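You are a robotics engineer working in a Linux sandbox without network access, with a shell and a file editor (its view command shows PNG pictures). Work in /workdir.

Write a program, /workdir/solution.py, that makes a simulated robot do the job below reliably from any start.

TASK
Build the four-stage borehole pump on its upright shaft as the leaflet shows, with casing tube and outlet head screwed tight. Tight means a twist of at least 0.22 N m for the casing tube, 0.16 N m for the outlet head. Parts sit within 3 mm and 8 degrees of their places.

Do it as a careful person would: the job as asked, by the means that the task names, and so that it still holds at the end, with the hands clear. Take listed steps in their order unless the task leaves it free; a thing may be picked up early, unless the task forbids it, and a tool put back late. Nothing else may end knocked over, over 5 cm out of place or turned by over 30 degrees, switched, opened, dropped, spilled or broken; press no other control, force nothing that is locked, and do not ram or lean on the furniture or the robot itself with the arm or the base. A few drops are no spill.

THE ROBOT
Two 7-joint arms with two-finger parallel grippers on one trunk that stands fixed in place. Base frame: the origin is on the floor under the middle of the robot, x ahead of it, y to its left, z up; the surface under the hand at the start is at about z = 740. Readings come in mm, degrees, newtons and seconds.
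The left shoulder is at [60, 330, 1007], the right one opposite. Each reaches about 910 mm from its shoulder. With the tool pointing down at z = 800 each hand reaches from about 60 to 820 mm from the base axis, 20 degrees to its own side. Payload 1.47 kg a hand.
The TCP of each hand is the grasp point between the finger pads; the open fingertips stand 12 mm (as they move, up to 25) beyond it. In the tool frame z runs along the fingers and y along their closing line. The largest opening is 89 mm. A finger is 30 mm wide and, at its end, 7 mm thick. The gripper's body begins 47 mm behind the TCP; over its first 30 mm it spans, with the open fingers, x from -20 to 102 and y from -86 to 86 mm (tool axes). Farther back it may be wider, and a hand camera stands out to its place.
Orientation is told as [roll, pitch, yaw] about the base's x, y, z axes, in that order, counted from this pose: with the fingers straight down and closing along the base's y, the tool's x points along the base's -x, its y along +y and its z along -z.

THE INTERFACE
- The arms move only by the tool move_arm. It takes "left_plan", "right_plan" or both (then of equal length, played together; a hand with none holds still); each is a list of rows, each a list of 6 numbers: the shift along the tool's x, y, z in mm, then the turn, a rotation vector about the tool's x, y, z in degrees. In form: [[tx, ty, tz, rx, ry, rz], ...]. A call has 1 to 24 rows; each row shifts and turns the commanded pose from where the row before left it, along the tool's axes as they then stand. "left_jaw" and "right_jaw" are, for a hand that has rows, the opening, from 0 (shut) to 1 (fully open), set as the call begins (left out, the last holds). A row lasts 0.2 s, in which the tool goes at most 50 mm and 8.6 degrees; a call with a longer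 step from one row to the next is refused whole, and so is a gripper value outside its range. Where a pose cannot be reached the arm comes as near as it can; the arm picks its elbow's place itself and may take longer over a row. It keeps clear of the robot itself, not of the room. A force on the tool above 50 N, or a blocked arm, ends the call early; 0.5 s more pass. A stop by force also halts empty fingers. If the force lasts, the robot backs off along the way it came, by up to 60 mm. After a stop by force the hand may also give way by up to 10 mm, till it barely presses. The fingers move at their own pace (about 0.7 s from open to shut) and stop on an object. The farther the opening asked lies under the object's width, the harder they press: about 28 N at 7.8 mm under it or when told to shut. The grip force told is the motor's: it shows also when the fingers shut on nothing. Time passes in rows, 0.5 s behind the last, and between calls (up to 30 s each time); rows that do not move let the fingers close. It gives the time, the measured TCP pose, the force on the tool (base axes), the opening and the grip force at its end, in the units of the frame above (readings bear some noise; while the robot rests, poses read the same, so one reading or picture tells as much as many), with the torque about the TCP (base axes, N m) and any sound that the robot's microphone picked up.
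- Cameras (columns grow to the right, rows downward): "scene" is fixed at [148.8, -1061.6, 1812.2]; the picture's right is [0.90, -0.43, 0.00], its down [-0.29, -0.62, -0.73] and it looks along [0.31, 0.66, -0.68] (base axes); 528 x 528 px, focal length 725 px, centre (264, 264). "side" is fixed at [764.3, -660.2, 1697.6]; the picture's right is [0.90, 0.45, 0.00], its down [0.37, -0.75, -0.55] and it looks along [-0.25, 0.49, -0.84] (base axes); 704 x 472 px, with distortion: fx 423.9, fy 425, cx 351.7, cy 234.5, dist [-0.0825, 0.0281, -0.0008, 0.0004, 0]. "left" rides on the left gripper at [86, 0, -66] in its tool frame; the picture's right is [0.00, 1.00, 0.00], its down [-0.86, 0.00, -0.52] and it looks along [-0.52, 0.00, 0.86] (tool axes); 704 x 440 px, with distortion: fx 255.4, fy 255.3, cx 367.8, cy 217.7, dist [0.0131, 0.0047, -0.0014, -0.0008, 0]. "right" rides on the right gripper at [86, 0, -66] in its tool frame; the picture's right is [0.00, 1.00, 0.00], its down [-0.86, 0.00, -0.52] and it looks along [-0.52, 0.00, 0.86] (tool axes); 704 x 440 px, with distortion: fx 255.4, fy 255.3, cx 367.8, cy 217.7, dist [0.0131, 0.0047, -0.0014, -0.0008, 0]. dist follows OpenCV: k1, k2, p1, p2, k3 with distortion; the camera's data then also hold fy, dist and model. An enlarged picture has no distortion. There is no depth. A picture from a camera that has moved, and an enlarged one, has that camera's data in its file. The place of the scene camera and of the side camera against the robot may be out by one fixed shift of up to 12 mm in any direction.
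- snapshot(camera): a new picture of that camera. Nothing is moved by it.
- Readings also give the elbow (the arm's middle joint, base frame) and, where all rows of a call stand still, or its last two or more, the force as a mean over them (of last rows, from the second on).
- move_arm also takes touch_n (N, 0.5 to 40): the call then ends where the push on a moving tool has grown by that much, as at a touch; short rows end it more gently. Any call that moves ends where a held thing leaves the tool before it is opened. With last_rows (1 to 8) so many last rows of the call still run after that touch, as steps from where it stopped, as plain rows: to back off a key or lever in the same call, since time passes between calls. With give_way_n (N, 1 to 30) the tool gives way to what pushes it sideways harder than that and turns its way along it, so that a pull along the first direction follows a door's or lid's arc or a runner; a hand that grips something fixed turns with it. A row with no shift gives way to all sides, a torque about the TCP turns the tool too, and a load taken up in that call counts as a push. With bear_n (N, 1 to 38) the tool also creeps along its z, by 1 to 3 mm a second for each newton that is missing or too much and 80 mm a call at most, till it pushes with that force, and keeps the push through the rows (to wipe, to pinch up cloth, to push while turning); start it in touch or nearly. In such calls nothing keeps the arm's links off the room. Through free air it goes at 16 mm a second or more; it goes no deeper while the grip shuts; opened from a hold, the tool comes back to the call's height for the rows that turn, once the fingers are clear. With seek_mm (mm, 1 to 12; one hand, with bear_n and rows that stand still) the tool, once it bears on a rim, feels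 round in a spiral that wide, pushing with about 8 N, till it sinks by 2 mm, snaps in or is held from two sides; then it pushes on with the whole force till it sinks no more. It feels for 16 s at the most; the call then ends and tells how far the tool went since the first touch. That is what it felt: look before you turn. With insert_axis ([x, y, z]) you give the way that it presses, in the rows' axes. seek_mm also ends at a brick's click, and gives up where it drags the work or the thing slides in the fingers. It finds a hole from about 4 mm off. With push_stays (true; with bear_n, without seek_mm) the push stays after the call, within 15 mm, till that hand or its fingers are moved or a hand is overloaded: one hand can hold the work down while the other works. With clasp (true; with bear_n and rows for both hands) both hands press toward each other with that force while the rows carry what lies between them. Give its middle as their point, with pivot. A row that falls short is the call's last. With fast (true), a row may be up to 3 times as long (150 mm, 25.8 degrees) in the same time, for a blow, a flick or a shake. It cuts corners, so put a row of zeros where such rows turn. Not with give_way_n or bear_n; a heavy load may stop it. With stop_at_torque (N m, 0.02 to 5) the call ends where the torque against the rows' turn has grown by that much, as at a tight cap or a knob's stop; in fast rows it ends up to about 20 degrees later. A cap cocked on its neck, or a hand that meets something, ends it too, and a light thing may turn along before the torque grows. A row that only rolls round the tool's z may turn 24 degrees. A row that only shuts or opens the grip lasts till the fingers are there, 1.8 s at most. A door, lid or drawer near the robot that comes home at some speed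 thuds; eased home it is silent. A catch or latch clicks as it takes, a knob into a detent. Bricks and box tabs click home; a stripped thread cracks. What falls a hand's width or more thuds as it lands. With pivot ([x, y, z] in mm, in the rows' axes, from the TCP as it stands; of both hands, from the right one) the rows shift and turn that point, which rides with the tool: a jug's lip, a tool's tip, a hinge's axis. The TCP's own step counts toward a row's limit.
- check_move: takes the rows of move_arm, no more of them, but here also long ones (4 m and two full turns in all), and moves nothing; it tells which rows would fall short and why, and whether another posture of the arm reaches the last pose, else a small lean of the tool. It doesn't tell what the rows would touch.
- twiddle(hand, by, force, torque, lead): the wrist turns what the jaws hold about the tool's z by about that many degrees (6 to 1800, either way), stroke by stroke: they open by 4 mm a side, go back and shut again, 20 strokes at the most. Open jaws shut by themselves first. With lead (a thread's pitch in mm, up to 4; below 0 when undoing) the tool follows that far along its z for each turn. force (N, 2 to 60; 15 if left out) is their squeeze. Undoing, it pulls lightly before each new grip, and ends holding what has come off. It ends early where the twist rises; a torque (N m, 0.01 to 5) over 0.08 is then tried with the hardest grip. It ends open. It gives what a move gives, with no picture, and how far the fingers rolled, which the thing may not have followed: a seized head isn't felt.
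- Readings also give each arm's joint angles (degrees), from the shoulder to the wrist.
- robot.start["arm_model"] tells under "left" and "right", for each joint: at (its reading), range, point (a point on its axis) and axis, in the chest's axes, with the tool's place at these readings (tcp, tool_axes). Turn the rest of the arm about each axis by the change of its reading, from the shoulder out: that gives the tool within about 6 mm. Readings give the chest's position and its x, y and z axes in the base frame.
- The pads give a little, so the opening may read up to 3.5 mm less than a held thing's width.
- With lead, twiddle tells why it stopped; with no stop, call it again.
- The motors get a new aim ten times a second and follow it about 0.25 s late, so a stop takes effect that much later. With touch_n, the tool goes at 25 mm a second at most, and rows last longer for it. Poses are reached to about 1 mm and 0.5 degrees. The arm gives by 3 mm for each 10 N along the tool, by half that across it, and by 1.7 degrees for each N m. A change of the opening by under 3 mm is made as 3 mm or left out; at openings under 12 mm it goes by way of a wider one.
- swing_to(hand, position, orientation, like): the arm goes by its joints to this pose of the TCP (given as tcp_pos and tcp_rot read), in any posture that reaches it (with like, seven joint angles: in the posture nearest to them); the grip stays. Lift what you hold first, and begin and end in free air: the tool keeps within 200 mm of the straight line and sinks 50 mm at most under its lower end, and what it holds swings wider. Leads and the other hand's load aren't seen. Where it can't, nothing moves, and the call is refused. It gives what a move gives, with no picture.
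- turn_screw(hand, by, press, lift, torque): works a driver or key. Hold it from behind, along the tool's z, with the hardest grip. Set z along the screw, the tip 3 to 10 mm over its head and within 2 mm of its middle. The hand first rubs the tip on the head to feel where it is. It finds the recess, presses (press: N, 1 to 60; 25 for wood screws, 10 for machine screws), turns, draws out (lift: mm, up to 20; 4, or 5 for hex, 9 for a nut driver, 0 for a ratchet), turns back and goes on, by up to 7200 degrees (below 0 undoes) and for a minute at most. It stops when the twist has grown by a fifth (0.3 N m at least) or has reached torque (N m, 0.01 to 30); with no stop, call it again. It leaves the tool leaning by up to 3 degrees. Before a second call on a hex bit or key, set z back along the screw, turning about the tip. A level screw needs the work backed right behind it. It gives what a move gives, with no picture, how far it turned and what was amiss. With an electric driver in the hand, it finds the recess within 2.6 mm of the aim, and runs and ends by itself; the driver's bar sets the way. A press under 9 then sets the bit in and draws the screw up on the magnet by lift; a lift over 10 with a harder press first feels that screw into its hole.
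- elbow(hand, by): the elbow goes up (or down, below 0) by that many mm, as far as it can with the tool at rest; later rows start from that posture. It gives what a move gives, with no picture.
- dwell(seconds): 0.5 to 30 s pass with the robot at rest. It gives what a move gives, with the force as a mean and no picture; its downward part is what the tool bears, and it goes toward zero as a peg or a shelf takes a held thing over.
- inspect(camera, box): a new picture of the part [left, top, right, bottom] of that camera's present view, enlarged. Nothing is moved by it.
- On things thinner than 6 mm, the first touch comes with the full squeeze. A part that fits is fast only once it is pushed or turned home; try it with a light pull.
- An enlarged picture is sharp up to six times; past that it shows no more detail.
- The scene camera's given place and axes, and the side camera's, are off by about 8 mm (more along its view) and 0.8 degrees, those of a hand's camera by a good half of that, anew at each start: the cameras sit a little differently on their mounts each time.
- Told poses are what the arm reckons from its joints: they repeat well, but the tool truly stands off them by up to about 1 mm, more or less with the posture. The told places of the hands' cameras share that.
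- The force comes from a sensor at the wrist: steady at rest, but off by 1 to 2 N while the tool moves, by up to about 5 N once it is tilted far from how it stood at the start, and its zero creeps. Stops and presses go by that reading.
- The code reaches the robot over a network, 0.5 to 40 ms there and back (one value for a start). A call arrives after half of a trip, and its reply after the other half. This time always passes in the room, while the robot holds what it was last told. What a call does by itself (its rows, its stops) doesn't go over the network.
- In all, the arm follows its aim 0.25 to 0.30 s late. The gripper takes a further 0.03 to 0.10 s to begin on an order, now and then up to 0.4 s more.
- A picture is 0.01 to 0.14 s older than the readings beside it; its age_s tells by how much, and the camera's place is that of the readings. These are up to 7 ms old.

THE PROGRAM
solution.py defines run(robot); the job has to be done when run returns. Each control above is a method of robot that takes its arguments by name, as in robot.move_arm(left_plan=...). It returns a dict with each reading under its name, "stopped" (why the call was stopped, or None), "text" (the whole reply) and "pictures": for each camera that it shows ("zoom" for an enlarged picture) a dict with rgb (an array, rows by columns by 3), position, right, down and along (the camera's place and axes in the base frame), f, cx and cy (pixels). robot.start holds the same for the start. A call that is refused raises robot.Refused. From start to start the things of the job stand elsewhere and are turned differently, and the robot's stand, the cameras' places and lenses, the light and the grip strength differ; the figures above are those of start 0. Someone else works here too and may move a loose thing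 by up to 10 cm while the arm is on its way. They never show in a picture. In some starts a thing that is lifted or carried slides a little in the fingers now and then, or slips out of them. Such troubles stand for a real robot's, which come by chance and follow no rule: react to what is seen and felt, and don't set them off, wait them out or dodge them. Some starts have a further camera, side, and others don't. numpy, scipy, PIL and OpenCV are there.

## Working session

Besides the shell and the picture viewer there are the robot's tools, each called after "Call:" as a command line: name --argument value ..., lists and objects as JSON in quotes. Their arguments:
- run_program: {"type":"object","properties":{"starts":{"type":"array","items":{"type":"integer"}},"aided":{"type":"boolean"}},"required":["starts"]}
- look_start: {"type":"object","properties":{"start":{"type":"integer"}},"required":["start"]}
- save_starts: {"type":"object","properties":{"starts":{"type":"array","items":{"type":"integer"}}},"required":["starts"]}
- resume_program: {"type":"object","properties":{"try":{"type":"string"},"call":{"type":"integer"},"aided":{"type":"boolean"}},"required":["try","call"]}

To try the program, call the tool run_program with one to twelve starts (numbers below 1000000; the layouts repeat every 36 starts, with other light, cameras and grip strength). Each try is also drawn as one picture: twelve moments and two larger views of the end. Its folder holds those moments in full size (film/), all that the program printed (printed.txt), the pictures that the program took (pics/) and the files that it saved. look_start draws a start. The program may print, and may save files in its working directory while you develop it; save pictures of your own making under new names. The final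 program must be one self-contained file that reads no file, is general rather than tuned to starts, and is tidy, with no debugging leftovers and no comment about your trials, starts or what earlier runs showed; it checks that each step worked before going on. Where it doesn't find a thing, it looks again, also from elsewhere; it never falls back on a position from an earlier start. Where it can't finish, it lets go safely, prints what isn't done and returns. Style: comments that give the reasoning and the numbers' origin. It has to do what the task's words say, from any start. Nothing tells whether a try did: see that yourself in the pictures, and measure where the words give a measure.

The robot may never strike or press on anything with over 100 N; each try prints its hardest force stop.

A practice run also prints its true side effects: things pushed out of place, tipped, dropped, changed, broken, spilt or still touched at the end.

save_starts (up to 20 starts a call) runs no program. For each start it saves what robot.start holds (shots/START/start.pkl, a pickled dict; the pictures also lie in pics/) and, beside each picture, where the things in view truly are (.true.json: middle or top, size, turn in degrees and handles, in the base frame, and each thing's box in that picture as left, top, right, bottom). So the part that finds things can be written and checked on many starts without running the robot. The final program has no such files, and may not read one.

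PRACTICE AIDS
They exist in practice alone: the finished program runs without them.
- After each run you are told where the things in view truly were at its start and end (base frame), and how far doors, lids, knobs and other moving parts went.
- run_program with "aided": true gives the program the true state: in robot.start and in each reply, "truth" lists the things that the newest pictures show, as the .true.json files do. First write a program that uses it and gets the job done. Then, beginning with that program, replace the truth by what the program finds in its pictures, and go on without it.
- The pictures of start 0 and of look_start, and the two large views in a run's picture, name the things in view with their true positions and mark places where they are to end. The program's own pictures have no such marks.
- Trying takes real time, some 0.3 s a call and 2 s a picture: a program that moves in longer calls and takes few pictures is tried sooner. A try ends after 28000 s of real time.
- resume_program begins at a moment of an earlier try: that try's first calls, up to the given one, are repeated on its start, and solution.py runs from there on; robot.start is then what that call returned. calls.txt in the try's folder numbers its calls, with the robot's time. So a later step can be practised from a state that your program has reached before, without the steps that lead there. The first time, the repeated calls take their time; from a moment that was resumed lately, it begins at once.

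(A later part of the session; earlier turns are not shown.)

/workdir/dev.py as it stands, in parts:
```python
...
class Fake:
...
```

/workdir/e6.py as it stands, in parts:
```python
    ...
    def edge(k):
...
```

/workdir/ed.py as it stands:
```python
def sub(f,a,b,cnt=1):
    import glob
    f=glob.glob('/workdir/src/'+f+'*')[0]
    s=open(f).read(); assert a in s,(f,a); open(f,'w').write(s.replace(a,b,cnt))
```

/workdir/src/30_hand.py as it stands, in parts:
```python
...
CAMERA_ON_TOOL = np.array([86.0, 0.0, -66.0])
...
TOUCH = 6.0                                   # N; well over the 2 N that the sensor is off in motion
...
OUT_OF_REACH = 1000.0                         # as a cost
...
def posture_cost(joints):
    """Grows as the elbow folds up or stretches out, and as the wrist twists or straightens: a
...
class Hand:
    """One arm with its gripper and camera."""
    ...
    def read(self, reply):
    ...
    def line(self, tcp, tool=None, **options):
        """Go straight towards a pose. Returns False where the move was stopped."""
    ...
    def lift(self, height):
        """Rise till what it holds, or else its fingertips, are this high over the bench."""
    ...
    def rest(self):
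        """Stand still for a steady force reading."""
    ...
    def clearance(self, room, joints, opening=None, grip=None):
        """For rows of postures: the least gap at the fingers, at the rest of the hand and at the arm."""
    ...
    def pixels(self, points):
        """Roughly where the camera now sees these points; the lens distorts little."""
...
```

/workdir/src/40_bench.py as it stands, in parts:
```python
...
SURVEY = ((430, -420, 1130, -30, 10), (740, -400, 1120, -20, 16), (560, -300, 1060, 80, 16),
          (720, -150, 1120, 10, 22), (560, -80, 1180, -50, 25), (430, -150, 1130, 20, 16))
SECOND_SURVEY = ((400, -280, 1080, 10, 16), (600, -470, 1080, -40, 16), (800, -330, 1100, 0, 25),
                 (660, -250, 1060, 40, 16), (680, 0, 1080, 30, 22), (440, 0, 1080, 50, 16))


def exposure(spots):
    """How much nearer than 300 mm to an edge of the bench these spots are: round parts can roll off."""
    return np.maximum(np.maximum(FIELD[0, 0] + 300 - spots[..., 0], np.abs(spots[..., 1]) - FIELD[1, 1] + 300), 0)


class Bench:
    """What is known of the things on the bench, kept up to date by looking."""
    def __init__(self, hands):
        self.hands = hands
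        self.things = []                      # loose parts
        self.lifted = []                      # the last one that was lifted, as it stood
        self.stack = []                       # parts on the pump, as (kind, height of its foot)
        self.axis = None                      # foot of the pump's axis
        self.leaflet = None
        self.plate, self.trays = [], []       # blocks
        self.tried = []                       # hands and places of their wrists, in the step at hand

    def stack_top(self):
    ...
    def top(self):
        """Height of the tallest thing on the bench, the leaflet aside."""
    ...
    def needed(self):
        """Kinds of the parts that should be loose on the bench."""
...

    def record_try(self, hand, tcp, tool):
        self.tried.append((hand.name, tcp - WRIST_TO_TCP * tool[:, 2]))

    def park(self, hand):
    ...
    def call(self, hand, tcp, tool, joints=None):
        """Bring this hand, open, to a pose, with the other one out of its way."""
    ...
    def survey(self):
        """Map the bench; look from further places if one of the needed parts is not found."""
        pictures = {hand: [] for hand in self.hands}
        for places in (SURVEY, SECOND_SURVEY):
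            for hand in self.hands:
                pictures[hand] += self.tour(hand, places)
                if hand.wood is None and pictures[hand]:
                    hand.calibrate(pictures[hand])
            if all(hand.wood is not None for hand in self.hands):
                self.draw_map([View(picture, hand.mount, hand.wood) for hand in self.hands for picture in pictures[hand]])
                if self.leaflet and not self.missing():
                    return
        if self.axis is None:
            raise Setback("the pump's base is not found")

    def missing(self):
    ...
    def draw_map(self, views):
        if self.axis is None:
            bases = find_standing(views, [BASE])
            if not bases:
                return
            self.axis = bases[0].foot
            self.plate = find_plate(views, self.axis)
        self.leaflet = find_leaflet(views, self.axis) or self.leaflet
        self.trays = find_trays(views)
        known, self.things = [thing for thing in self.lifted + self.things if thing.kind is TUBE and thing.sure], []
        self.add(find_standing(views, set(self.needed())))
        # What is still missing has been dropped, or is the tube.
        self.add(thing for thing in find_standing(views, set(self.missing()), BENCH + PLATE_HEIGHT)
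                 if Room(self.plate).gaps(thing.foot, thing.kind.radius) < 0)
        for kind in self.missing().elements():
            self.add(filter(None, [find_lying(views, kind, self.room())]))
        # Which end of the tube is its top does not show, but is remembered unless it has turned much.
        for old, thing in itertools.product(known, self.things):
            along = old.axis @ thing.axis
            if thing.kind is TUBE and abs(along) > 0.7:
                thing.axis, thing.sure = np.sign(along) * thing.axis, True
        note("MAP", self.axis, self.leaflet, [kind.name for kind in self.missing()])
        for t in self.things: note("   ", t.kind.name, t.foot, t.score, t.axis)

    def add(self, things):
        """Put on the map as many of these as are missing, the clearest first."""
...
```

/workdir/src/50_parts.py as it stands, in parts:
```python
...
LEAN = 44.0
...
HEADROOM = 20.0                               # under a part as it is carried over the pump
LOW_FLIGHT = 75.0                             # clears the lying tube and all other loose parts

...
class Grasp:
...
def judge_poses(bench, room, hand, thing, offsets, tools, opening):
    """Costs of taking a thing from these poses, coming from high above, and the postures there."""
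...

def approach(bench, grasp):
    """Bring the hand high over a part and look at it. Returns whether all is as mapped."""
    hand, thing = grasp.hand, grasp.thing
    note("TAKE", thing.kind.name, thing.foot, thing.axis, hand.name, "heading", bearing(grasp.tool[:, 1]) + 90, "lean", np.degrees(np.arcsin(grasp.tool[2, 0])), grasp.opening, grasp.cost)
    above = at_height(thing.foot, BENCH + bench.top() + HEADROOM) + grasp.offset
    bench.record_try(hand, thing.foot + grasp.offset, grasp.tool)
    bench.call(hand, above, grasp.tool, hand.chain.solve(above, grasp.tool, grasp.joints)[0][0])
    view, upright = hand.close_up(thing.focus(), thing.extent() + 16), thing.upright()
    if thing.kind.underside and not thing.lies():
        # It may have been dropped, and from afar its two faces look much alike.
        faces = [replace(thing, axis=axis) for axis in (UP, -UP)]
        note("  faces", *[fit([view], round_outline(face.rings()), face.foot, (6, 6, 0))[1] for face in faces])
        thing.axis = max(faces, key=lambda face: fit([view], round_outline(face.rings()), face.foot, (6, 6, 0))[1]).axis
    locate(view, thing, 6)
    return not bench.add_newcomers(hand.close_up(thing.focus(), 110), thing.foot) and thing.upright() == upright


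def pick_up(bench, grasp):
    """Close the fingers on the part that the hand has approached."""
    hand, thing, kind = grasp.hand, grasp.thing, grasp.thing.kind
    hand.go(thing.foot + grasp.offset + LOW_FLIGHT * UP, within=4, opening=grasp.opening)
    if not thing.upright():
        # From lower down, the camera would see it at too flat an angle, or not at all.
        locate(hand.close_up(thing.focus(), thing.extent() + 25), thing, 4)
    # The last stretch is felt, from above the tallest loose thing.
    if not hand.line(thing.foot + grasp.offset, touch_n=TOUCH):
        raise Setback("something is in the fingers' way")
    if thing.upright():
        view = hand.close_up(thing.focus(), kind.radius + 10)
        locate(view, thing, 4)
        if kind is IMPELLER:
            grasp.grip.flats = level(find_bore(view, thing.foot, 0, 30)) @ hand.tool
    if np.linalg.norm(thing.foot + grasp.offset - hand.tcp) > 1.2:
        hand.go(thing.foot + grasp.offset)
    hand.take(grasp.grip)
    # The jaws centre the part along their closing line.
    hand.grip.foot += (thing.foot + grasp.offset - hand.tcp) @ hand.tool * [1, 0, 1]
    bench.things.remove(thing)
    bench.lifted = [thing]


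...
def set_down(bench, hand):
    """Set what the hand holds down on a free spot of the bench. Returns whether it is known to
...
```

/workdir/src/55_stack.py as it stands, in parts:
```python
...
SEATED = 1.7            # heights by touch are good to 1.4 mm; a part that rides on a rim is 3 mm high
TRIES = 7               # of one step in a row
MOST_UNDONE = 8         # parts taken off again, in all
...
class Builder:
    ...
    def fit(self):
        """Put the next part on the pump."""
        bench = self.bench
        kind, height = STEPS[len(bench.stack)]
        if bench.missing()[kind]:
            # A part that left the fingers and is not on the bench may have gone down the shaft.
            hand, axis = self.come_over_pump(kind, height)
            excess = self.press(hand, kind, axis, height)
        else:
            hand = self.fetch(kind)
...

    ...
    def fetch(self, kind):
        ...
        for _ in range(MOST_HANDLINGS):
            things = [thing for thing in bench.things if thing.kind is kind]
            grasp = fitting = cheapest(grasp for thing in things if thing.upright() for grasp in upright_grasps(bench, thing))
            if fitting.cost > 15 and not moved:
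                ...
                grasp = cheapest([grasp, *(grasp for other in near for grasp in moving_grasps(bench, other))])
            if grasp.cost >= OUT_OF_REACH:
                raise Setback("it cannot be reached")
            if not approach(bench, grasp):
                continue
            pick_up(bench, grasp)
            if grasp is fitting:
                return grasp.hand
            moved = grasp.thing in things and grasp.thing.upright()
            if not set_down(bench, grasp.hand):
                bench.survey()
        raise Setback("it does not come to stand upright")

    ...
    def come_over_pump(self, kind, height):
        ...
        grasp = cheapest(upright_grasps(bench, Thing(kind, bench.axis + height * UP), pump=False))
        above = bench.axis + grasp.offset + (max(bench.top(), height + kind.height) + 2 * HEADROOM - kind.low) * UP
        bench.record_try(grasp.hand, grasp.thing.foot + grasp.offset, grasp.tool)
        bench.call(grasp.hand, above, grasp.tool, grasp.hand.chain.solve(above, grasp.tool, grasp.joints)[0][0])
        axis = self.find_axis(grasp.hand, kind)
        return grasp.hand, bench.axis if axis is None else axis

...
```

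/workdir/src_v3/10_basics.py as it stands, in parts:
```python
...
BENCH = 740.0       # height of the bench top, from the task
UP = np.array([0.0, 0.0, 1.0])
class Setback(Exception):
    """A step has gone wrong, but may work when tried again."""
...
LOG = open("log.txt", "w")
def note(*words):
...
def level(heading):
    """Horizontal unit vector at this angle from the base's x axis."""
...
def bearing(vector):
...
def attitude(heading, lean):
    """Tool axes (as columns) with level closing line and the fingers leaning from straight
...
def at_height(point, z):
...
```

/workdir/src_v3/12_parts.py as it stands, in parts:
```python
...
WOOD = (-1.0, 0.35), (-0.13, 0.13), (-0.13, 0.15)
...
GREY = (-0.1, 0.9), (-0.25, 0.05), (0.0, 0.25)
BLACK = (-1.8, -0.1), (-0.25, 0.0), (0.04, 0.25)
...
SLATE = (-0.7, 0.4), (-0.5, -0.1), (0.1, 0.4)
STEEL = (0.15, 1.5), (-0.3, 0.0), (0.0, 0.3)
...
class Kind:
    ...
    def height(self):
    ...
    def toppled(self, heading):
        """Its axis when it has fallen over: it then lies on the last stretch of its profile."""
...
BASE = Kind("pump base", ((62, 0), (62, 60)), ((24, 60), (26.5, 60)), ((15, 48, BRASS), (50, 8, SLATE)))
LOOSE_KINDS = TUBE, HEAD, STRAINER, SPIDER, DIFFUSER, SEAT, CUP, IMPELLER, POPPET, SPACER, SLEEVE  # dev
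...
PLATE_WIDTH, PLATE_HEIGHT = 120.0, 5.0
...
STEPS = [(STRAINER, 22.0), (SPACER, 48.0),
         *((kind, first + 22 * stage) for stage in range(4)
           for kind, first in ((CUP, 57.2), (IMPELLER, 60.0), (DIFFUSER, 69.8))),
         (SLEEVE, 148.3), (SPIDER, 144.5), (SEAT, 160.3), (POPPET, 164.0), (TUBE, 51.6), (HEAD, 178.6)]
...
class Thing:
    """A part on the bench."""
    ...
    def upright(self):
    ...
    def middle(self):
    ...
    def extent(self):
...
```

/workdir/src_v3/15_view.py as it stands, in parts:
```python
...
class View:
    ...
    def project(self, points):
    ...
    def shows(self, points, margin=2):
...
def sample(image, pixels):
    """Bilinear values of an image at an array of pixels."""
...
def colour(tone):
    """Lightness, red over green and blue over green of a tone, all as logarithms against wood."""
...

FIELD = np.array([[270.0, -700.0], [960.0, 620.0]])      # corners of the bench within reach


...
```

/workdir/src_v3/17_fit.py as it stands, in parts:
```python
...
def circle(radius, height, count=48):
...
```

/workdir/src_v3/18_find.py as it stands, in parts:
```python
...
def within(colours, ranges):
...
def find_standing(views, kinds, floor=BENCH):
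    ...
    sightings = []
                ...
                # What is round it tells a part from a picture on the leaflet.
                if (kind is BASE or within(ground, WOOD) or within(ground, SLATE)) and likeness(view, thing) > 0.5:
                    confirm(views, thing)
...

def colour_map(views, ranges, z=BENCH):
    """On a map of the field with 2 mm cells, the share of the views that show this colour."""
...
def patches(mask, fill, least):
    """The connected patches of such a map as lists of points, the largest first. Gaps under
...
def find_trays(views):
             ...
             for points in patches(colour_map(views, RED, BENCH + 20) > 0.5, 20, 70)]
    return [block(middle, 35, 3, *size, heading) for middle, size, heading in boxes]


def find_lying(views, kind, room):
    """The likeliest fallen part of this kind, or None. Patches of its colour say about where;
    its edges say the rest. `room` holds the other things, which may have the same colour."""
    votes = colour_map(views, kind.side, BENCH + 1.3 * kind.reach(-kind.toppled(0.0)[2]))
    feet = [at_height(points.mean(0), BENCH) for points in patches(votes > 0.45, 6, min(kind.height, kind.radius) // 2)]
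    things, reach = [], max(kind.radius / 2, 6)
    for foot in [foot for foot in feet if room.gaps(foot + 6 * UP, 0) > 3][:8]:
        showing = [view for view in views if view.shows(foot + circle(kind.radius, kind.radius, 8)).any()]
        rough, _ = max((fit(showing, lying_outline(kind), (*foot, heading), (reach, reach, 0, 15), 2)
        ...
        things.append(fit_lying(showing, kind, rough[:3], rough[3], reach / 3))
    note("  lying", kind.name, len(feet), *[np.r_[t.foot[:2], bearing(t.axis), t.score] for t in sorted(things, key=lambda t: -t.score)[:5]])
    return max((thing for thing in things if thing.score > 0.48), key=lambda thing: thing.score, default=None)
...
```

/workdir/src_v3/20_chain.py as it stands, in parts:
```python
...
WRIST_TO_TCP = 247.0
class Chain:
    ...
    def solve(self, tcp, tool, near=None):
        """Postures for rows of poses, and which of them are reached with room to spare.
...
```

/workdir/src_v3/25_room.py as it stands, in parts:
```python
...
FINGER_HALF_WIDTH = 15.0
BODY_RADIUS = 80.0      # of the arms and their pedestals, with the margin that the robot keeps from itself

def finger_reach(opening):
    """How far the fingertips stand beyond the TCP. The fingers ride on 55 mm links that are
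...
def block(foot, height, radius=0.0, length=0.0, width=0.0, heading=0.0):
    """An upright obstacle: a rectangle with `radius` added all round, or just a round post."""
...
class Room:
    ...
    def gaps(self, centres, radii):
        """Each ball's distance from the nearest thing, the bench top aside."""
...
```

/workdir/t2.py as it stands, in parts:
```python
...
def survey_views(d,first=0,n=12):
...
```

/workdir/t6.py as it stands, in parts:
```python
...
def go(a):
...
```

View /workdir/v/a.png

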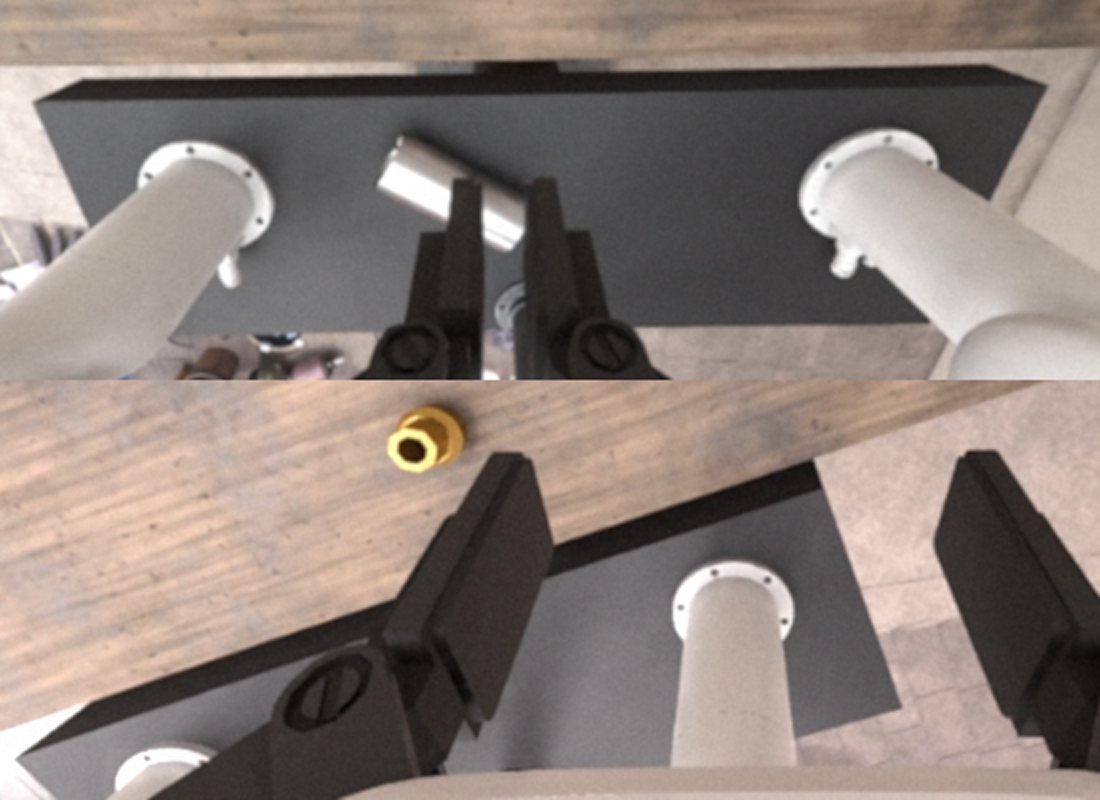

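```bash
cd /workdir; cat > /tmp/p2.py <<'EOF'
import sys; sys.path.insert(0,'/workdir')
from ed import sub
sub('15','''FIELD = np.array([[270.0, -700.0], [960.0, 620.0]])      # corners of the bench within reach
''','''# Corners of what is mapped: the bench within reach, and the robot's own dark stand, which is
# level with the bench and so near to it that a part can roll across.
FIELD = np.array([[-130.0, -700.0], [960.0, 620.0]])
BENCH_FRONT = 250.0     # the bench's front edge is no farther ahead than this
''')
sub('40','''np.maximum(FIELD[0, 0] + 300 - spots[..., 0]''','''np.maximum(BENCH_FRONT + 300 - spots[..., 0]''')
sub('18','''(kind is BASE or within(ground, WOOD) or within(ground, SLATE)) and''','''(kind is BASE or any(within(ground, tone) for tone in (WOOD, SLATE, BLACK))) and''')
sub('18','''    return [block(middle, 35, 3, *size, heading) for middle, size, heading in boxes]''','''    return [block(middle, 35, 3, *size, heading) for middle, size, heading in boxes if middle[0] > BENCH_FRONT]''')
sub('18','''def find_lying(views, kind, room):
    """The likeliest fallen part of this kind, or None. Patches of its colour say about where;
    its edges say the rest. `room` holds the other things, which may have the same colour."""
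    votes = colour_map(views, kind.side, BENCH + 1.3 * kind.reach(-kind.toppled(0.0)[2]))
    feet = [at_height(points.mean(0), BENCH) for points in patches(votes > 0.45, 6, min(kind.height, kind.radius) // 2)]
    things, reach = [], max(kind.radius / 2, 6)
    for foot in [foot for foot in feet if room.gaps(foot + 6 * UP, 0) > 3][:8]:
''','''def find_traces(views, kind, room):
    """Places on the bench or the plate that have this kind's colour and about its size, and are
    none of the things in the room. Those nearest to its size come first."""
    z = BENCH + max(1.3 * kind.reach(-kind.toppled(0.0)[2]) * (kind.height > kind.radius), 10)
    mask = colour_map(views, kind.side, z) > 0.45
    mask[mask] = room.gaps(np.insert(FIELD[0] + 2.0 * np.argwhere(mask)[:, ::-1], 2, BENCH + 10, 1), 0) > 3
    traces = []
    for points in patches(mask, 6, min(kind.height, kind.radius) // 2):
        foot = at_height(points.mean(0), BENCH)
        share = 4 * len(points) / (2 * kind.radius * max(kind.height, kind.radius))
        if 0.15 < share < 4:
            traces.append((abs(np.log(share)), foot + PLATE_HEIGHT * UP * (room.gaps(foot + UP, 0) < 0)))
    note("  traces", kind.name, *[np.r_[f, s] for s, f in sorted(traces, key=lambda trace: trace[0])[:8]])
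    return [foot for _, foot in sorted(traces, key=lambda trace: trace[0])[:8]]


def find_lying(views, kind, traces):
    """The likeliest fallen part of this kind at these places, or None."""
    things, reach = [], max(kind.radius / 2, 6)
    for foot in traces:
''')
sub('18','len(feet), *[np.r_[t.foot[:2], bearing(t.axis), t.score] for t in sorted(things, key=lambda t: -t.score)[:5]]','*[np.r_[t.foot[:2], bearing(t.axis), t.score] for t in sorted(things, key=lambda t: -t.score)[:2]]')
sub('40','''            self.add(filter(None, [find_lying(views, kind, self.room())]))
''','''            self.traces[kind] = find_traces(views, kind, self.room(self.hands[0]))
            self.add(filter(None, [find_lying(views, kind, self.traces[kind])]))
''')
sub('40','''        self.tried = []                       # hands and places of their wrists, in the step at hand
''','''        self.traces = {}                      # for a kind that is missing, places that have its colour
        self.tried = []                       # hands and places of their wrists, in the step at hand
        self.visited = []                     # places gone to for a part since one was last got hold of
''')
sub('40','''    def record_try(self, hand, tcp, tool):
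        self.tried.append((hand.name, tcp - WRIST_TO_TCP * tool[:, 2]))
''','''    def visits(self, foot):
        return sum(np.linalg.norm((foot - other)[:2]) < 15 for other in self.visited)

    def fresh_traces(self, kind):
        """Where a missing part of this kind may yet be."""
        return [foot for foot in self.traces.get(kind, ())
                if self.missing()[kind] and foot[0] > BENCH_FRONT and not self.visits(foot)]
''')
sub('40','''                 (660, -250, 1060, 40, 16), (680, 0, 1080, 30, 22), (440, 0, 1080, 50, 16))
''','''                 (660, -250, 1060, 40, 16), (680, 0, 1080, 30, 22), (440, 0, 1080, 50, 16))
FRONT_SURVEY = ((330, -400, 1130, -20, 0), (300, -200, 1130, 60, 8), (130, -70, 1130, 90, 10), (110, 70, 1110, 90, 16))
''')
sub('40','(SURVEY, SECOND_SURVEY)','(SURVEY, SECOND_SURVEY, FRONT_SURVEY)')
sub('50','''def approach(bench, grasp):''','''def come_above(bench, grasp, height):
    """Bring the open hand to where it would be with the part lifted to this height."""
    hand, foot = grasp.hand, grasp.thing.foot
    bench.tried.append((hand.name, foot + grasp.offset - WRIST_TO_TCP * grasp.tool[:, 2]))
    bench.visited.append(foot)
    above = at_height(foot, BENCH + height) + grasp.offset
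    bench.call(hand, above, grasp.tool, hand.chain.solve(above, grasp.tool, grasp.joints)[0][0])


def approach(bench, grasp):''')
sub('50','''    above = at_height(thing.foot, BENCH + bench.top() + HEADROOM) + grasp.offset
    bench.record_try(hand, thing.foot + grasp.offset, grasp.tool)
    bench.call(hand, above, grasp.tool, hand.chain.solve(above, grasp.tool, grasp.joints)[0][0])
''','''    come_above(bench, grasp, bench.top() + HEADROOM)
''')
sub('50','''    bench.lifted = [thing]
''','''    bench.lifted, bench.visited = [thing], []
''')
sub('55','''        above = bench.axis + grasp.offset + (max(bench.top(), height + kind.height) + 2 * HEADROOM - kind.low) * UP
        bench.record_try(grasp.hand, grasp.thing.foot + grasp.offset, grasp.tool)
        bench.call(grasp.hand, above, grasp.tool, grasp.hand.chain.solve(above, grasp.tool, grasp.joints)[0][0])
''','''        come_above(bench, grasp, max(bench.top(), height + kind.height) + 2 * HEADROOM - kind.low)
''')
open('/workdir/src/50_parts.py','a').write('''

def nudge(bench, thing):
    """Push a part a little way with the fingertips. That frees one which cannot be taken, or
    not even made out, because it leans on something or lies against it."""
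    turns = np.arange(0.0, 360, 30)
    ways, headings, leans, lows = (values.ravel() for values in np.meshgrid(turns, turns, (10, LEAN), (3, 9)))
    tools, ways = attitude(headings, leans), level(ways)
    touch = np.outer(lows, UP) - thing.extent() * ways - tools @ [-FINGER_HALF_WIDTH, 0, finger_reach(0)]
    starts, goals, choices = touch - 16 * ways, thing.foot + NUDGE * ways, []
    for hand in bench.hands:
        costs, joints = judge_poses(bench, bench.room(hand), hand, thing, starts, tools, 0)
        room = bench.room(hand, without=thing)
        for far in np.linspace(0, NUDGE, 3):
            costs += judge_poses(bench, room, hand, thing, touch + far * ways, tools, 0)[0] / 3
        # It should come to lie in the open, and not nearer to an edge.
        costs += exposure(goals) / 15 + lows / 3 - np.minimum(room.gaps(goals + UP, thing.extent()), 40)
        i = costs.argmin()
        choices.append((Grasp(costs[i], thing, hand, tools[i], starts[i], 0, joints[i]), ways[i]))
    push, way = min(choices, key=lambda choice: choice[0].cost)
    note("NUDGE", thing.kind.name, thing.foot, push.hand.name, way, push.tool[:, 2], push.cost)
    if push.cost > OUT_OF_REACH / 4:
        bench.visited.append(thing.foot)
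        raise Setback("it cannot be reached")
    hand, start = push.hand, thing.foot + push.offset
    come_above(bench, push, bench.top() + HEADROOM)
    hand.go(start + LOW_FLIGHT * UP, within=4, opening=0)
    if hand.line(start, touch_n=TOUCH):
        hand.line(start + (16 + NUDGE) * way, touch_n=2 * TOUCH)
        hand.line(hand.aim[0] - 10 * way)
    hand.lift(bench.top() + HEADROOM)
''')
sub('50','''LOW_FLIGHT = 75.0 ''','''NUDGE = 55.0                                  # takes a ring right off another one
LOW_FLIGHT = 75.0 ''')
sub('55','''        if bench.missing()[kind]:
''','''        if bench.missing()[kind] and not (bench.visits(bench.axis) and bench.fresh_traces(kind)):
''')
sub('55','''            things = [thing for thing in bench.things if thing.kind is kind]
            grasp = fitting''','''            if bench.fresh_traces(kind):
                bench.things.append(Thing(kind, bench.fresh_traces(kind)[0]))
                nudge(bench, bench.things[-1])
                bench.survey()
            if bench.missing()[kind]:
                raise Setback("it is not found")
            things = [thing for thing in bench.things if thing.kind is kind]
            grasp = fitting''')
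sub('55','''            if grasp.cost >= OUT_OF_REACH:
                raise Setback("it cannot be reached")
            if not approach(bench, grasp):
                continue
            pick_up(bench, grasp)
            if grasp is fitting:
                return grasp.hand
            moved = grasp.thing in things and grasp.thing.upright()
            if not set_down(bench, grasp.hand):
                bench.survey()
''','''            if grasp.cost >= OUT_OF_REACH or bench.visits(grasp.thing.foot) > 2:
                nudge(bench, things[0] if grasp.cost >= OUT_OF_REACH else grasp.thing)
                bench.survey()
            elif approach(bench, grasp):
                pick_up(bench, grasp)
                if grasp is fitting:
                    return grasp.hand
                moved = grasp.thing in things and grasp.thing.upright()
                if not set_down(bench, grasp.hand):
                    bench.survey()
''')
sub('55','TRIES = 7 ','TRIES = 10')
sub('25','BODY_RADIUS = 80.0','BODY_RADIUS = 90.0')
EOF
python /tmp/p2.py; cat t2.py; cat t6.py | head -30
```

```text
from dev import *
import sys
def survey_views(d,first=0,n=12):
    cal=calib(d)
    pics=sorted(glob.glob(d+'/pics/*zoom*.png'))
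    calls=[l.split() for l in open(d+'/calls.txt')]
    insp=[int(c[0]) for c in calls if c[-1]=='inspect']
    pics=pics[-len(insp):]
    hands={}
    for l in open(d+'/log.txt'):
        m=re.match(r'  (rows|swing|twiddle) (\w+) (\d+)',l)
        if m: hands[int(m[3])]=m[2]
    out=[]
    for p,c in zip(pics,insp):
        if c>first and len(out)<n:
            h=hands[max(k for k in hands if k<c)]
            out.append(View(pic(p),*cal[h]))
    return out
if __name__=='__main__':
    V=survey_views('runs/044_start12')
    m=colour_map(V,WHITE)
    print([len(p) for p in patches(m>.3,10,60)],[len(p) for p in patches(m>.3,10,20)][:3])
    cv2.imwrite('v/b.png',cv2.resize((m*255).astype(np.uint8).T[::-1,::-1],None,fx=1.5,fy=1.5))
    print([np.round(colour(v.tone[10:60,200:300]).mean((0,1)),2) for v in V])
    cv2.imwrite('v/a.png',np.vstack([np.hstack([cv2.resize(v.rgb[...,::-1],(300,210)) for v in V[i:i+4]]) for i in (0,4,8)]))
from t2 import *
from multiprocessing import Pool
cv2.setNumThreads(1)
def go(a):
    d,first=a
    V=survey_views(d,first)
    B=Bench([]);t0=time.time()
    global LOG
    import io,dev;dev.LOG=io.StringIO()
    B.draw_map(V)
    o=f'== {d} {first} {time.time()-t0:.0f}s missing {[k.name for k in B.missing()]} min score {min(t.score for t in B.things if t.upright()):.2f}\n'
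    for t in B.things:
        if not t.upright() and (first or t.score<.45) or t.foot[2]>741: o+=f'   {t.kind.name} {t.foot.round()} {"lies %.0f"%bearing(t.axis) if t.lies() else "inv" if t.axis[2]<0 else "up"} {t.score:.2f}\n' 
    for t in B.things:
        if t.lies() and len(t.kind.profile)>2:
            S=[v for v in V if v.shows(t.middle())]
            o+=f'      {t.kind.name} other way {fit_lying(S,t.kind,t.foot,bearing(t.axis)+180,5).score:.2f} vs {fit_lying(S,t.kind,t.foot,bearing(t.axis),5).score:.2f}\n'
    for l in dev.LOG.getvalue().split('\n'):
        if 'ignored' in l or ('lying' in l and first and 'tube' not in l): o+=l[:200]+'\n'
    return o
J=[]
for d in sorted(glob.glob('runs/04[36]*')):
    L=open(d+'/log.txt').read()
    m=re.search(r'TOUR (\d+)',L)
    if m: J.append((d,int(m[1])))
    elif 'CHECKPOINT end' in L: J.append((d,int(re.search(r'CHECKPOINT end (\d+)',L)[1])-27))
J.append(('runs/045_start12',487))
if len(sys.argv)>1: J=[(d,0) for d in sorted(glob.glob('runs/031*')+glob.glob('runs/04[134]*')+glob.glob('runs/030*'))]
with Pool(2) as p:
    for o in p.imap(go,J): print(o,end='')
```

```bash
cd /workdir; cat > /tmp/p3.py <<'EOF'
import sys; sys.path.insert(0,'/workdir')
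from ed import sub
sub('55','''        if bench.missing()[kind] and not (bench.visits(bench.axis) and bench.fresh_traces(kind)):
''','''        if bench.missing()[kind] and not (bench.visits(bench.axis) and (bench.all_of(kind) or bench.fresh_traces(kind))):
''')
sub('55','''            if bench.missing()[kind]:
                raise Setback("it is not found")
            things = [thing for thing in bench.things if thing.kind is kind]
''','''            things = bench.all_of(kind)
            if not things:
                raise Setback("it is not found")
''')
sub('40','''    def other(self, hand):''','''    def all_of(self, kind):
        return [thing for thing in self.things if thing.kind is kind]

    def other(self, hand):''')
EOF
python /tmp/p3.py; cat > t11.py <<'EOF'
from t2 import *
from multiprocessing import Pool
cv2.setNumThreads(1)
f=Fake(0);H=[Hand(f,'right'),Hand(f,'left')]
def cover():
    B=Bench(H);B.axis=np.array([565,0,740.]);img=np.zeros((132,109,3),np.uint8)
    G=np.stack(np.meshgrid(np.arange(-130,960,10.),np.arange(-700,620,10.),[750.]),-1)[:,:,0]
    for k,P in enumerate((SURVEY,SECOND_SURVEY,FRONT_SURVEY)):
      for h in H:
        for x,y,z,hd,ln in P:
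            tool=attitude(-h.side*hd,ln);tcp=np.array([x,-h.side*y,z])-tool@CAMERA_ON_TOOL
            j,ok=h.chain.solve(tcp,tool)
            if k==2: print(h.name,(x,y),ok,j[0].round(),posture_cost(j).round(1),np.ravel(h.clearance(B.room(h),j)).round())
            h.tcp,h.tool=tcp,tool
            mid,tips=h.pixels(tcp+tool@[15,0,finger_reach(88)]);px=h.pixels(G)
            img[...,k]+=np.uint8(60)*((np.abs(px[...,0]-mid)<220)&(px[...,1]>0)&(px[...,1]<tips-6)&(img[...,k]<190))
    n=img.astype(int).sum(2)//60
    for i in range(40,-1,-4): print('%5d'%(-130+10*i),''.join(str(min(v,9)) for v in n[::-1,i][::2]))
def go(a):
    d,first,n,stack=a
    V=survey_views(d,first,n)
    B=Bench(H);t0=time.time();B.stack=STEPS[:stack]
    import io,dev;dev.LOG=io.StringIO()
    B.draw_map(V)
    o=f'== {d} {first} {time.time()-t0:.0f}s missing {[k.name for k in B.missing()]}\n'
    for l in dev.LOG.getvalue().split('\n'):
        if 'lying' in l or 'traces' in l: o+=l[:250]+'\n'
    dev.LOG=io.StringIO()
    for k in set(B.needed()): find_traces(V,k,B.room(H[0]))
    o+='  junk: '+'; '.join(l[9:150] for l in dev.LOG.getvalue().split('\n') if '[' in l)+'\n'
    return o
if __name__=='__main__':
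    cover()
    def last(d):
        L=open(d+'/log.txt').read();i=L.rindex('LOST');return int(re.findall(r'rows \w+ (\d+)',L[:i])[-1])
    J=[('runs/053_start14',last('runs/053_start14'),24,7),('runs/053_start15',last('runs/053_start15'),24,1),('runs/053_start15',last('runs/053_start15'),12,1),('runs/048_start1',200,12,0)]
    with Pool(2) as p:
        for o in p.imap(go,J): print(o,end='')
EOF
python t11.py
```

```text
right (330, -400) [ True] [-13. -57.   0. 143.   0.  94.   7.] [0.1] [ 94. 101. 143.]
right (300, -200) [ True] [ 18. -60.  -4. 148.   2.  87. -44.] [0.6] [ 83.  89. 136.]
right (130, -70) [ True] [ 69. -67.  -3. 151.   1.  86. -22.] [1.3] [ 87.  81. 122.]
right (110, 70) [ True] [ 82. -41.  -1. 147.   2.  58. -10.] [0.5] [211. 150. 138.]
left (330, -400) [ True] [-13. -57.   0. 143.   0.  94.   7.] [0.1] [ 93. 101. 143.]
left (300, -200) [ True] [ 18. -60.  -4. 148.   2.  87. -44.] [0.6] [ 83.  90. 136.]
left (130, -70) [ True] [ 69. -67.  -2. 151.   1.  86. -22.] [1.3] [ 87.  82. 122.]
left (110, 70) [ True] [ 82. -41.  -1. 147.   2.  58. -10.] [0.5] [211. 150. 138.]
  270 222222223345554466667887888899999988887887666644555433222222222210
  230 222222222333333233455466778888998888776645543323333332222222222210
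  190 222222222233222233344444566666556666654444433322223322222222222200
  150 222222221112222233344444455554444555544444433322222111222222222200
  110 222221111111222233344444444444444444444444433322221111111222222110
   70 211111111111112233344443334444444444333444433322111111111111122110
   30 111111111111111232233333334444444444333333322321111111111111111110
  -10 111111111111000022233333333344444433333333322200001111111111111110
  -50 111111000000000012233333323344444433233333322100000000001111111110
  -90 100000000000000011233332223344444433222333321100000000000000011110
 -130 000000000000000011133222223344444433222223311100000000000000000000
== runs/053_start14 511 1s missing ['stage diffuser', 'stage cup', 'stage impeller', 'bearing sleeve', 'bearing spider', 'valve seat', 'poppet', 'casing tube', 'outlet head']
  junk: 
== runs/053_start15 57 27s missing []
  traces casing tube [735.49, -517.57, 740.0, 0.19] [159.13, -548.04, 740.0, 0.86] [819.16, -24.07, 740.0, 1.26]
  lying casing tube [736.11, -519.49, 11.85, 0.77] [181.41, -525.02, 90.58, 0.46]
  junk: casing tube [159.13, -548.04, 740.0, 0.86] [819.16, -24.07, 740.0, 1.26]; stage cup [538.13, -548.15, 740.0, 0.08] [605.75, 507.71, 740.0, 0.22] [472.14, -532.55, 740.0, 0.29] [515.89, -13.24, 740.0, 1.08] [250.34, ; thrust spacer [40.97, 604.26, 740.0, 0.47]; stage impeller [54.23, -598.85, 740.0, 0.3] [118.58, -594.15, 740.0, 0.76] [174.17, -471.93, 740.0, 0.76] [661.33, -541.88, 740.0, 0.99]; bearing sleeve [824.0, 137.0, 740.0, 0.01] [661.19, -540.44, 740.0, 0.77] [55.0, 586.0, 740.0, 0.8] [44.42, -601.56, 740.0, 0.81] [830.0, -22; valve seat [576.42, -527.21, 740.0, 0.06] [755.57, -554.92, 740.0, 0.06] [584.03, -71.28, 740.0, 0.1] [747.71, 560.02, 740.0, 0.12] [278.86, 
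== runs/053_start15 57 17s missing []
  traces thrust spacer [738.16, -367.13, 740.0, 0.22] [40.97, 604.26, 740.0, 0.47]
  lying thrust spacer [739.84, -366.59, 68.89, 0.61] [31.12, 604.83, 79.34, 0.29]
  traces casing tube [732.51, -516.6, 740.0, 0.3] [816.67, -19.52, 740.0, 0.4] [159.13, -548.04, 740.0, 0.86]
  lying casing tube [736.4, -519.5, 11.81, 0.75] [181.41, -525.02, 90.58, 0.46]
  junk: casing tube [816.67, -19.52, 740.0, 0.4] [159.13, -548.04, 740.0, 0.86]; stage cup [613.32, -114.13, 740.0, 0.36] [466.38, -524.13, 740.0, 0.49] [633.34, 20.74, 740.0, 0.75] [515.99, 55.87, 740.0, 0.96] [575.92, 50; thrust spacer [40.97, 604.26, 740.0, 0.47]; stage impeller [337.75, 50.28, 740.0, 0.17] [54.23, -598.85, 740.0, 0.3] [118.58, -594.15, 740.0, 0.76] [174.17, -471.93, 740.0, 0.76] [922.8; bearing sleeve [824.0, 138.0, 740.0, 0.08] [321.51, 15.73, 740.0, 0.19] [534.0, 504.78, 740.0, 0.21] [879.0, 158.0, 740.0, 0.54] [275.52, 506; valve seat [701.36, 297.05, 740.0, 0.05] [716.45, -30.64, 740.0, 0.06] [278.86, -494.61, 740.0, 0.19] [603.64, -89.87, 740.0, 0.29] [655.84, multiprocessing.pool.RemoteTraceback: 
"""
Traceback (most recent call last):
  File "/workdir/t11.py", line 21, in go
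    V=survey_views(d,first,n)
  File "/workdir/t2.py", line 17, in survey_views
    out.append(View(pic(p),*cal[h]))
                            ~~~^^^
KeyError: 'right'
"""

The above exception was the direct cause of the following exception:

Traceback (most recent call last):
  File "/workdir/t11.py", line 38, in <module>
    for o in p.imap(go,J): print(o,end='')
             ~~~~~~^^^^^^
KeyError: 'right'
```

```bash
cd /workdir; cat > /tmp/p4.py <<'EOF'
import sys; sys.path.insert(0,'/workdir')
from ed import sub
sub('18','''    none of the things in the room. Those nearest to its size come first."""''','''    none of the things in the room. The sharpest come first: stains and shadows have soft edges."""''')
sub('18','''        if 0.15 < share < 4:
            traces.append((abs(np.log(share)), foot + PLATE_HEIGHT * UP * (room.gaps(foot + UP, 0) < 0)))
''','''        if 0.15 < share < 4 and (foot[0] > BENCH_FRONT or abs(foot[1]) < STAND_WIDTH / 2):
            disc = np.vstack([at_height(foot, z) + circle(radius, 0) for radius in np.linspace(2, kind.radius + 3, 12)])
            sharpness = np.median([np.sqrt(sample(view.slopes[..., 2], view.project(disc))).mean()
                                   for view in views if view.shows(at_height(foot, z))] or 0)
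            traces.append((-sharpness, foot + PLATE_HEIGHT * UP * (room.gaps(foot + UP, 0) < 0)))
''')
sub('18','np.r_[f, s]','np.r_[f, -100 * s]')
sub('15','''BENCH_FRONT = 250.0 ''','''STAND_WIDTH = 930.0
BENCH_FRONT = 250.0 ''')
EOF
python /tmp/p4.py; cat > t12.py <<'EOF'
from t2 import *
from multiprocessing import Pool
cv2.setNumThreads(1)
f=Fake(0);H=[Hand(f,'right'),Hand(f,'left')]
def go(d):
    V=survey_views(d,0,12)
    B=Bench(H);import io,dev;dev.LOG=io.StringIO()
    B.draw_map(V);o=d[5:]+f' missing {[k.name for k in B.missing()]}: '
    for k in LOOSE_KINDS:
        t=B.all_of(k)[0];dev.LOG=io.StringIO()
        T=find_traces(V,k,B.room(H[0],without=t));S=[eval(x)[3] for x in re.findall(r'\[.*?\]',dev.LOG.getvalue())]
        r=[i for i,p in enumerate(T) if np.linalg.norm((p-t.foot)[:2])<t.extent()*.6+4]
        junk=[s for i,s in enumerate(S) if i not in r and T[i][0]>250]
        o+=f'{k.name.split()[-1][:4]} {r[0] if r else "-"}/{len(T)} {S[r[0]] if r else 0:.0f}:{max(junk,default=0):.0f} | '
    return o
if __name__=='__main__':
    with Pool(2) as p:
        for o in p.imap(go,sorted(glob.glob('runs/05[13]*'))): print(o)
EOF
python t12.py
```

```text
051_start10 missing []: tube 2/4 4:6 | head 0/1 17:0 | ring -/8 0:6 | spid 0/1 25:0 | diff 0/1 18:0 | seat 0/8 16:7 | cup 2/8 10:9 | impe 0/8 17:7 | popp 0/1 15:0 | spac 0/2 37:11 | slee -/8 0:9 | 
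051_start5 missing []: tube 2/7 2:10 | head 0/1 20:0 | ring -/7 0:4 | spid 0/1 27:0 | diff 0/1 21:0 | seat -/8 0:9 | cup 0/8 11:10 | impe 0/6 16:4 | popp 0/1 15:0 | spac 0/2 34:8 | slee -/8 0:17 | 
051_start6 missing []: tube 1/2 4:8 | head 0/1 18:0 | ring -/4 0:6 | spid 0/1 28:0 | diff 0/1 16:0 | seat -/8 0:8 | cup 3/8 10:13 | impe 0/6 18:6 | popp 0/1 17:0 | spac 0/1 31:0 | slee -/6 0:21 | 
051_start8 missing []: tube 3/6 3:6 | head 0/1 23:0 | ring -/8 0:5 | spid 0/1 26:0 | diff 0/1 18:0 | seat -/8 0:5 | cup 4/8 9:9 | impe 0/8 13:6 | popp 0/1 13:0 | spac 0/2 28:12 | slee -/8 0:8 | 
053_start14 missing []: tube 1/4 3:6 | head 0/1 17:0 | ring -/8 0:6 | spid 0/1 27:0 | diff 0/1 19:0 | seat 0/8 15:8 | cup 0/8 13:11 | impe 0/8 15:7 | popp 0/1 16:0 | spac 0/2 33:11 | slee -/8 0:17 | 
053_start15 missing []: tube 3/5 3:8 | head 0/1 18:0 | ring -/7 0:5 | spid 0/3 27:24 | diff 0/1 19:0 | seat -/8 0:11 | cup 4/8 10:11 | impe 0/6 15:8 | popp 0/1 17:0 | spac 0/1 35:0 | slee -/8 0:8 | 
053_start3 missing []: tube 2/7 3:9 | head 0/1 22:0 | ring -/8 0:10 | spid -/1 0:27 | diff 0/1 22:0 | seat -/8 0:12 | cup 5/8 9:16 | impe 0/5 20:4 | popp 0/1 17:0 | spac 0/1 36:0 | slee -/8 0:10 | 
053_start7 missing []: tube 1/4 3:7 | head 0/1 20:0 | ring -/8 0:6 | spid 0/1 29:0 | diff 0/1 23:0 | seat -/8 0:11 | cup 2/8 10:8 | impe 0/8 18:5 | popp 0/1 19:0 | spac 0/1 37:0 | slee 0/8 20:16 | 
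```

```bash
cd /workdir; cat > /tmp/p5.py <<'EOF'
import sys; sys.path.insert(0,'/workdir')
from ed import sub
sub('18','''    z = BENCH + max(1.3 * kind.reach(-kind.toppled(0.0)[2]) * (kind.height > kind.radius), 10)
''','''    # However it lies, it fills a point at this height, so that all views agree on the colour there.
    small, large = sorted((kind.radius, kind.height / 2))
    z = BENCH + 1.3 * small
''')
sub('18','''        share = 4 * len(points) / (2 * kind.radius * max(kind.height, kind.radius))
        if 0.15 < share < 4 and''','''        if 0.2 * small < len(points) / large < 3 * large and''')
sub('18','np.linspace(2, kind.radius + 3, 12)','np.linspace(2, large + 3, 12)')
sub('18','patches(mask, 6, min(kind.height, kind.radius) // 2)','patches(mask, 6, small / 2)')
sub('12','54, 4, GREY,','54, 4, STEEL,')
EOF
python /tmp/p5.py; python t12.py; sed -i 's/B=Bench(\[\])/B=Bench([Hand(Fake(0),"right"),Hand(Fake(0),"left")])/; s/for t in B.things if t.upright()):.2f/for t in B.things):.2f/' t6.py; python t6.py | grep -v -e ignored -e "other way" | cut -c1-170
```

```text
051_start10 missing []: tube 1/3 5:6 | head 0/1 18:0 | ring -/8 0:7 | spid 0/2 25:16 | diff 0/1 18:0 | seat 0/8 16:14 | cup 3/8 10:10 | impe 0/8 17:8 | popp 0/1 15:0 | spac 0/2 38:12 | slee 0/8 25:23 | 
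051_start5 missing []: tube 2/7 3:8 | head 0/1 20:0 | ring -/8 0:6 | spid 0/2 27:11 | diff 0/1 21:0 | seat 0/8 14:9 | cup 0/8 11:10 | impe 0/8 16:9 | popp 0/1 16:0 | spac 0/2 35:7 | slee 0/8 26:18 | 
051_start6 missing []: tube 1/2 4:7 | head 0/1 20:0 | ring -/8 0:14 | spid 0/1 29:0 | diff 0/1 16:0 | seat 0/8 14:12 | cup 5/8 10:13 | impe 0/7 18:15 | popp 0/1 18:0 | spac 0/2 33:12 | slee -/8 0:14 | 
051_start8 missing []: tube 3/6 3:6 | head 0/1 25:0 | ring -/8 0:8 | spid 0/2 26:9 | diff 0/1 18:0 | seat 0/8 15:5 | cup -/8 0:12 | impe 0/8 13:9 | popp 0/1 13:0 | spac 0/2 29:12 | slee 0/8 22:20 | 
053_start14 missing []: tube 1/4 4:7 | head 0/1 18:0 | ring -/8 0:7 | spid 0/1 27:0 | diff 0/1 19:0 | seat 0/8 15:14 | cup 0/8 13:11 | impe 0/8 14:8 | popp 0/1 17:0 | spac 0/2 32:11 | slee 0/8 23:23 | 
053_start15 missing []: tube 2/4 3:8 | head 0/1 19:0 | ring -/8 0:9 | spid 0/2 28:9 | diff 0/1 18:0 | seat 0/8 14:8 | cup 7/8 10:17 | impe 0/8 15:9 | popp 0/1 17:0 | spac 0/2 36:12 | slee 0/8 23:11 | 
053_start3 missing []: tube 2/6 3:7 | head 0/1 23:0 | ring -/8 0:10 | spid 0/1 25:0 | diff 0/1 21:0 | seat 0/8 16:9 | cup 4/8 9:9 | impe 0/8 19:9 | popp 0/1 17:0 | spac 0/1 36:0 | slee 0/8 26:10 | 
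053_start7 missing []: tube 2/4 4:7 | head 0/1 20:0 | ring -/8 0:9 | spid 0/1 30:0 | diff 0/1 23:0 | seat 0/8 15:8 | cup 5/8 10:14 | impe 0/8 18:9 | popp 0/1 19:0 | spac 0/2 40:12 | slee 0/8 26:24 | 
== runs/043_start0 188 34s missing ['stage cup'] min score 0.57
   valve seat [600. 146. 740.] inv 0.75
   strainer ring [ 400. -340.  740.] lies 60 0.69
   thrust spacer [559. 236. 740.] lies 74 0.57
   stage diffuser [681.  80. 740.] lies 90 0.77
   bearing sleeve [519. 336. 740.] lies 92 0.62
   casing tube [ 551. -447.  740.] lies 55 0.78
  lying strainer ring [400.21, -339.66, 59.78, 0.69] [851.92, 166.19, 96.02, 0.36]
  lying thrust spacer [558.81, 236.09, 73.61, 0.57]
  lying stage cup [574.17, 544.17, -105.53, 0.34] [581.0, -72.39, 144.55, 0.34]
  lying stage diffuser [680.57, 79.8, 89.54, 0.77]
  lying bearing sleeve [519.36, 336.27, 91.52, 0.62] [921.83, 183.48, 97.32, 0.3]
== runs/043_start11 189 38s missing [] min score 0.61
   valve seat [594. 435. 740.] inv 0.82
   strainer ring [457. 160. 740.] lies 61 0.61
   thrust spacer [579. 216. 740.] lies 106 0.70
   stage cup [702. 400. 740.] lies -74 0.76
   stage diffuser [ 420. -278.  740.] lies 15 0.77
   bearing sleeve [ 621. -283.  740.] lies 120 0.71
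   casing tube [441. -92. 740.] lies 119 0.69
  lying strainer ring [456.84, 160.17, 60.92, 0.61] [944.77, 308.79, 105.7, 0.39]
  lying thrust spacer [579.09, 215.54, 105.97, 0.7] [594.48, -416.6, 142.07, 0.25]
  lying stage cup [701.84, 399.76, -74.35, 0.76] [598.4, 425.73, -142.15, 0.34]
  lying stage diffuser [420.01, -278.27, 15.0, 0.77]
  lying bearing sleeve [621.01, -282.63, 120.14, 0.71] [475.74, -147.58, 120.8, 0.2]
== runs/043_start5 190 30s missing [] min score 0.59
   valve seat [625. 364. 740.] inv 0.79
   stage cup [491. 361. 740.] lies -106 0.70
   stage diffuser [ 463. -280.  740.] lies 90 0.81
   bearing sleeve [ 541. -217.  740.] lies 74 0.70
   casing tube [ 619. -350.  740.] lies 144 0.74
  lying stage cup [491.3, 361.06, -105.53, 0.7] [591.22, 59.38, 37.15, 0.27]
  lying stage diffuser [462.95, -279.58, 89.65, 0.81]
  lying bearing sleeve [541.43, -216.99, 73.91, 0.7] [926.17, -146.21, 87.37, 0.38]
== runs/046_start1 175 36s missing [] min score 0.57
   stage impeller [487. 369. 740.] lies -38 0.72
   stage impeller [ 440. -216.  740.] lies 159 0.70
   stage impeller [ 622. -398.  740.] lies 162 0.64
   poppet [511. 386. 740.] lies 3 0.57
   casing tube [ 552. -368.  740.] lies 87 0.74
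  lying stage impeller [487.07, 369.1, -38.23, 0.72] [440.48, -216.34, 158.88, 0.7]
  lying stage impeller [440.48, -216.34, 158.88, 0.7] [621.94, -398.38, 162.12, 0.64]
  lying stage impeller [621.94, -398.38, 162.12, 0.64] [833.58, 18.79, -174.68, 0.3]
  lying poppet [510.91, 385.86, 2.93, 0.57]
== runs/046_start7 238 19s missing [] min score 0.71
   casing tube [ 591. -324.  740.] lies 32 0.71multiprocessing.pool.RemoteTraceback: 
"""
Traceback (most recent call last):
  File "/workdir/t6.py", line 11, in go
    o=f'== {d} {first} {time.time()-t0:.0f}s missing {[k.name for k in B.missing()]} min score {min(t.score for t in B.things):.2f}\n'
                                                                                                ~~~^^^^^^^^^^^^^^^^^^^^^^^^^^^
ValueError: min() iterable argument is empty
"""

The above exception was the direct cause of the following exception:

Traceback (most recent call last):
  File "/workdir/t6.py", line 30, in <module>
    for o in p.imap(go,J): print(o,end='')
             ~~~~~~^^^^^^
ValueError: min() iterable argument is empty
```

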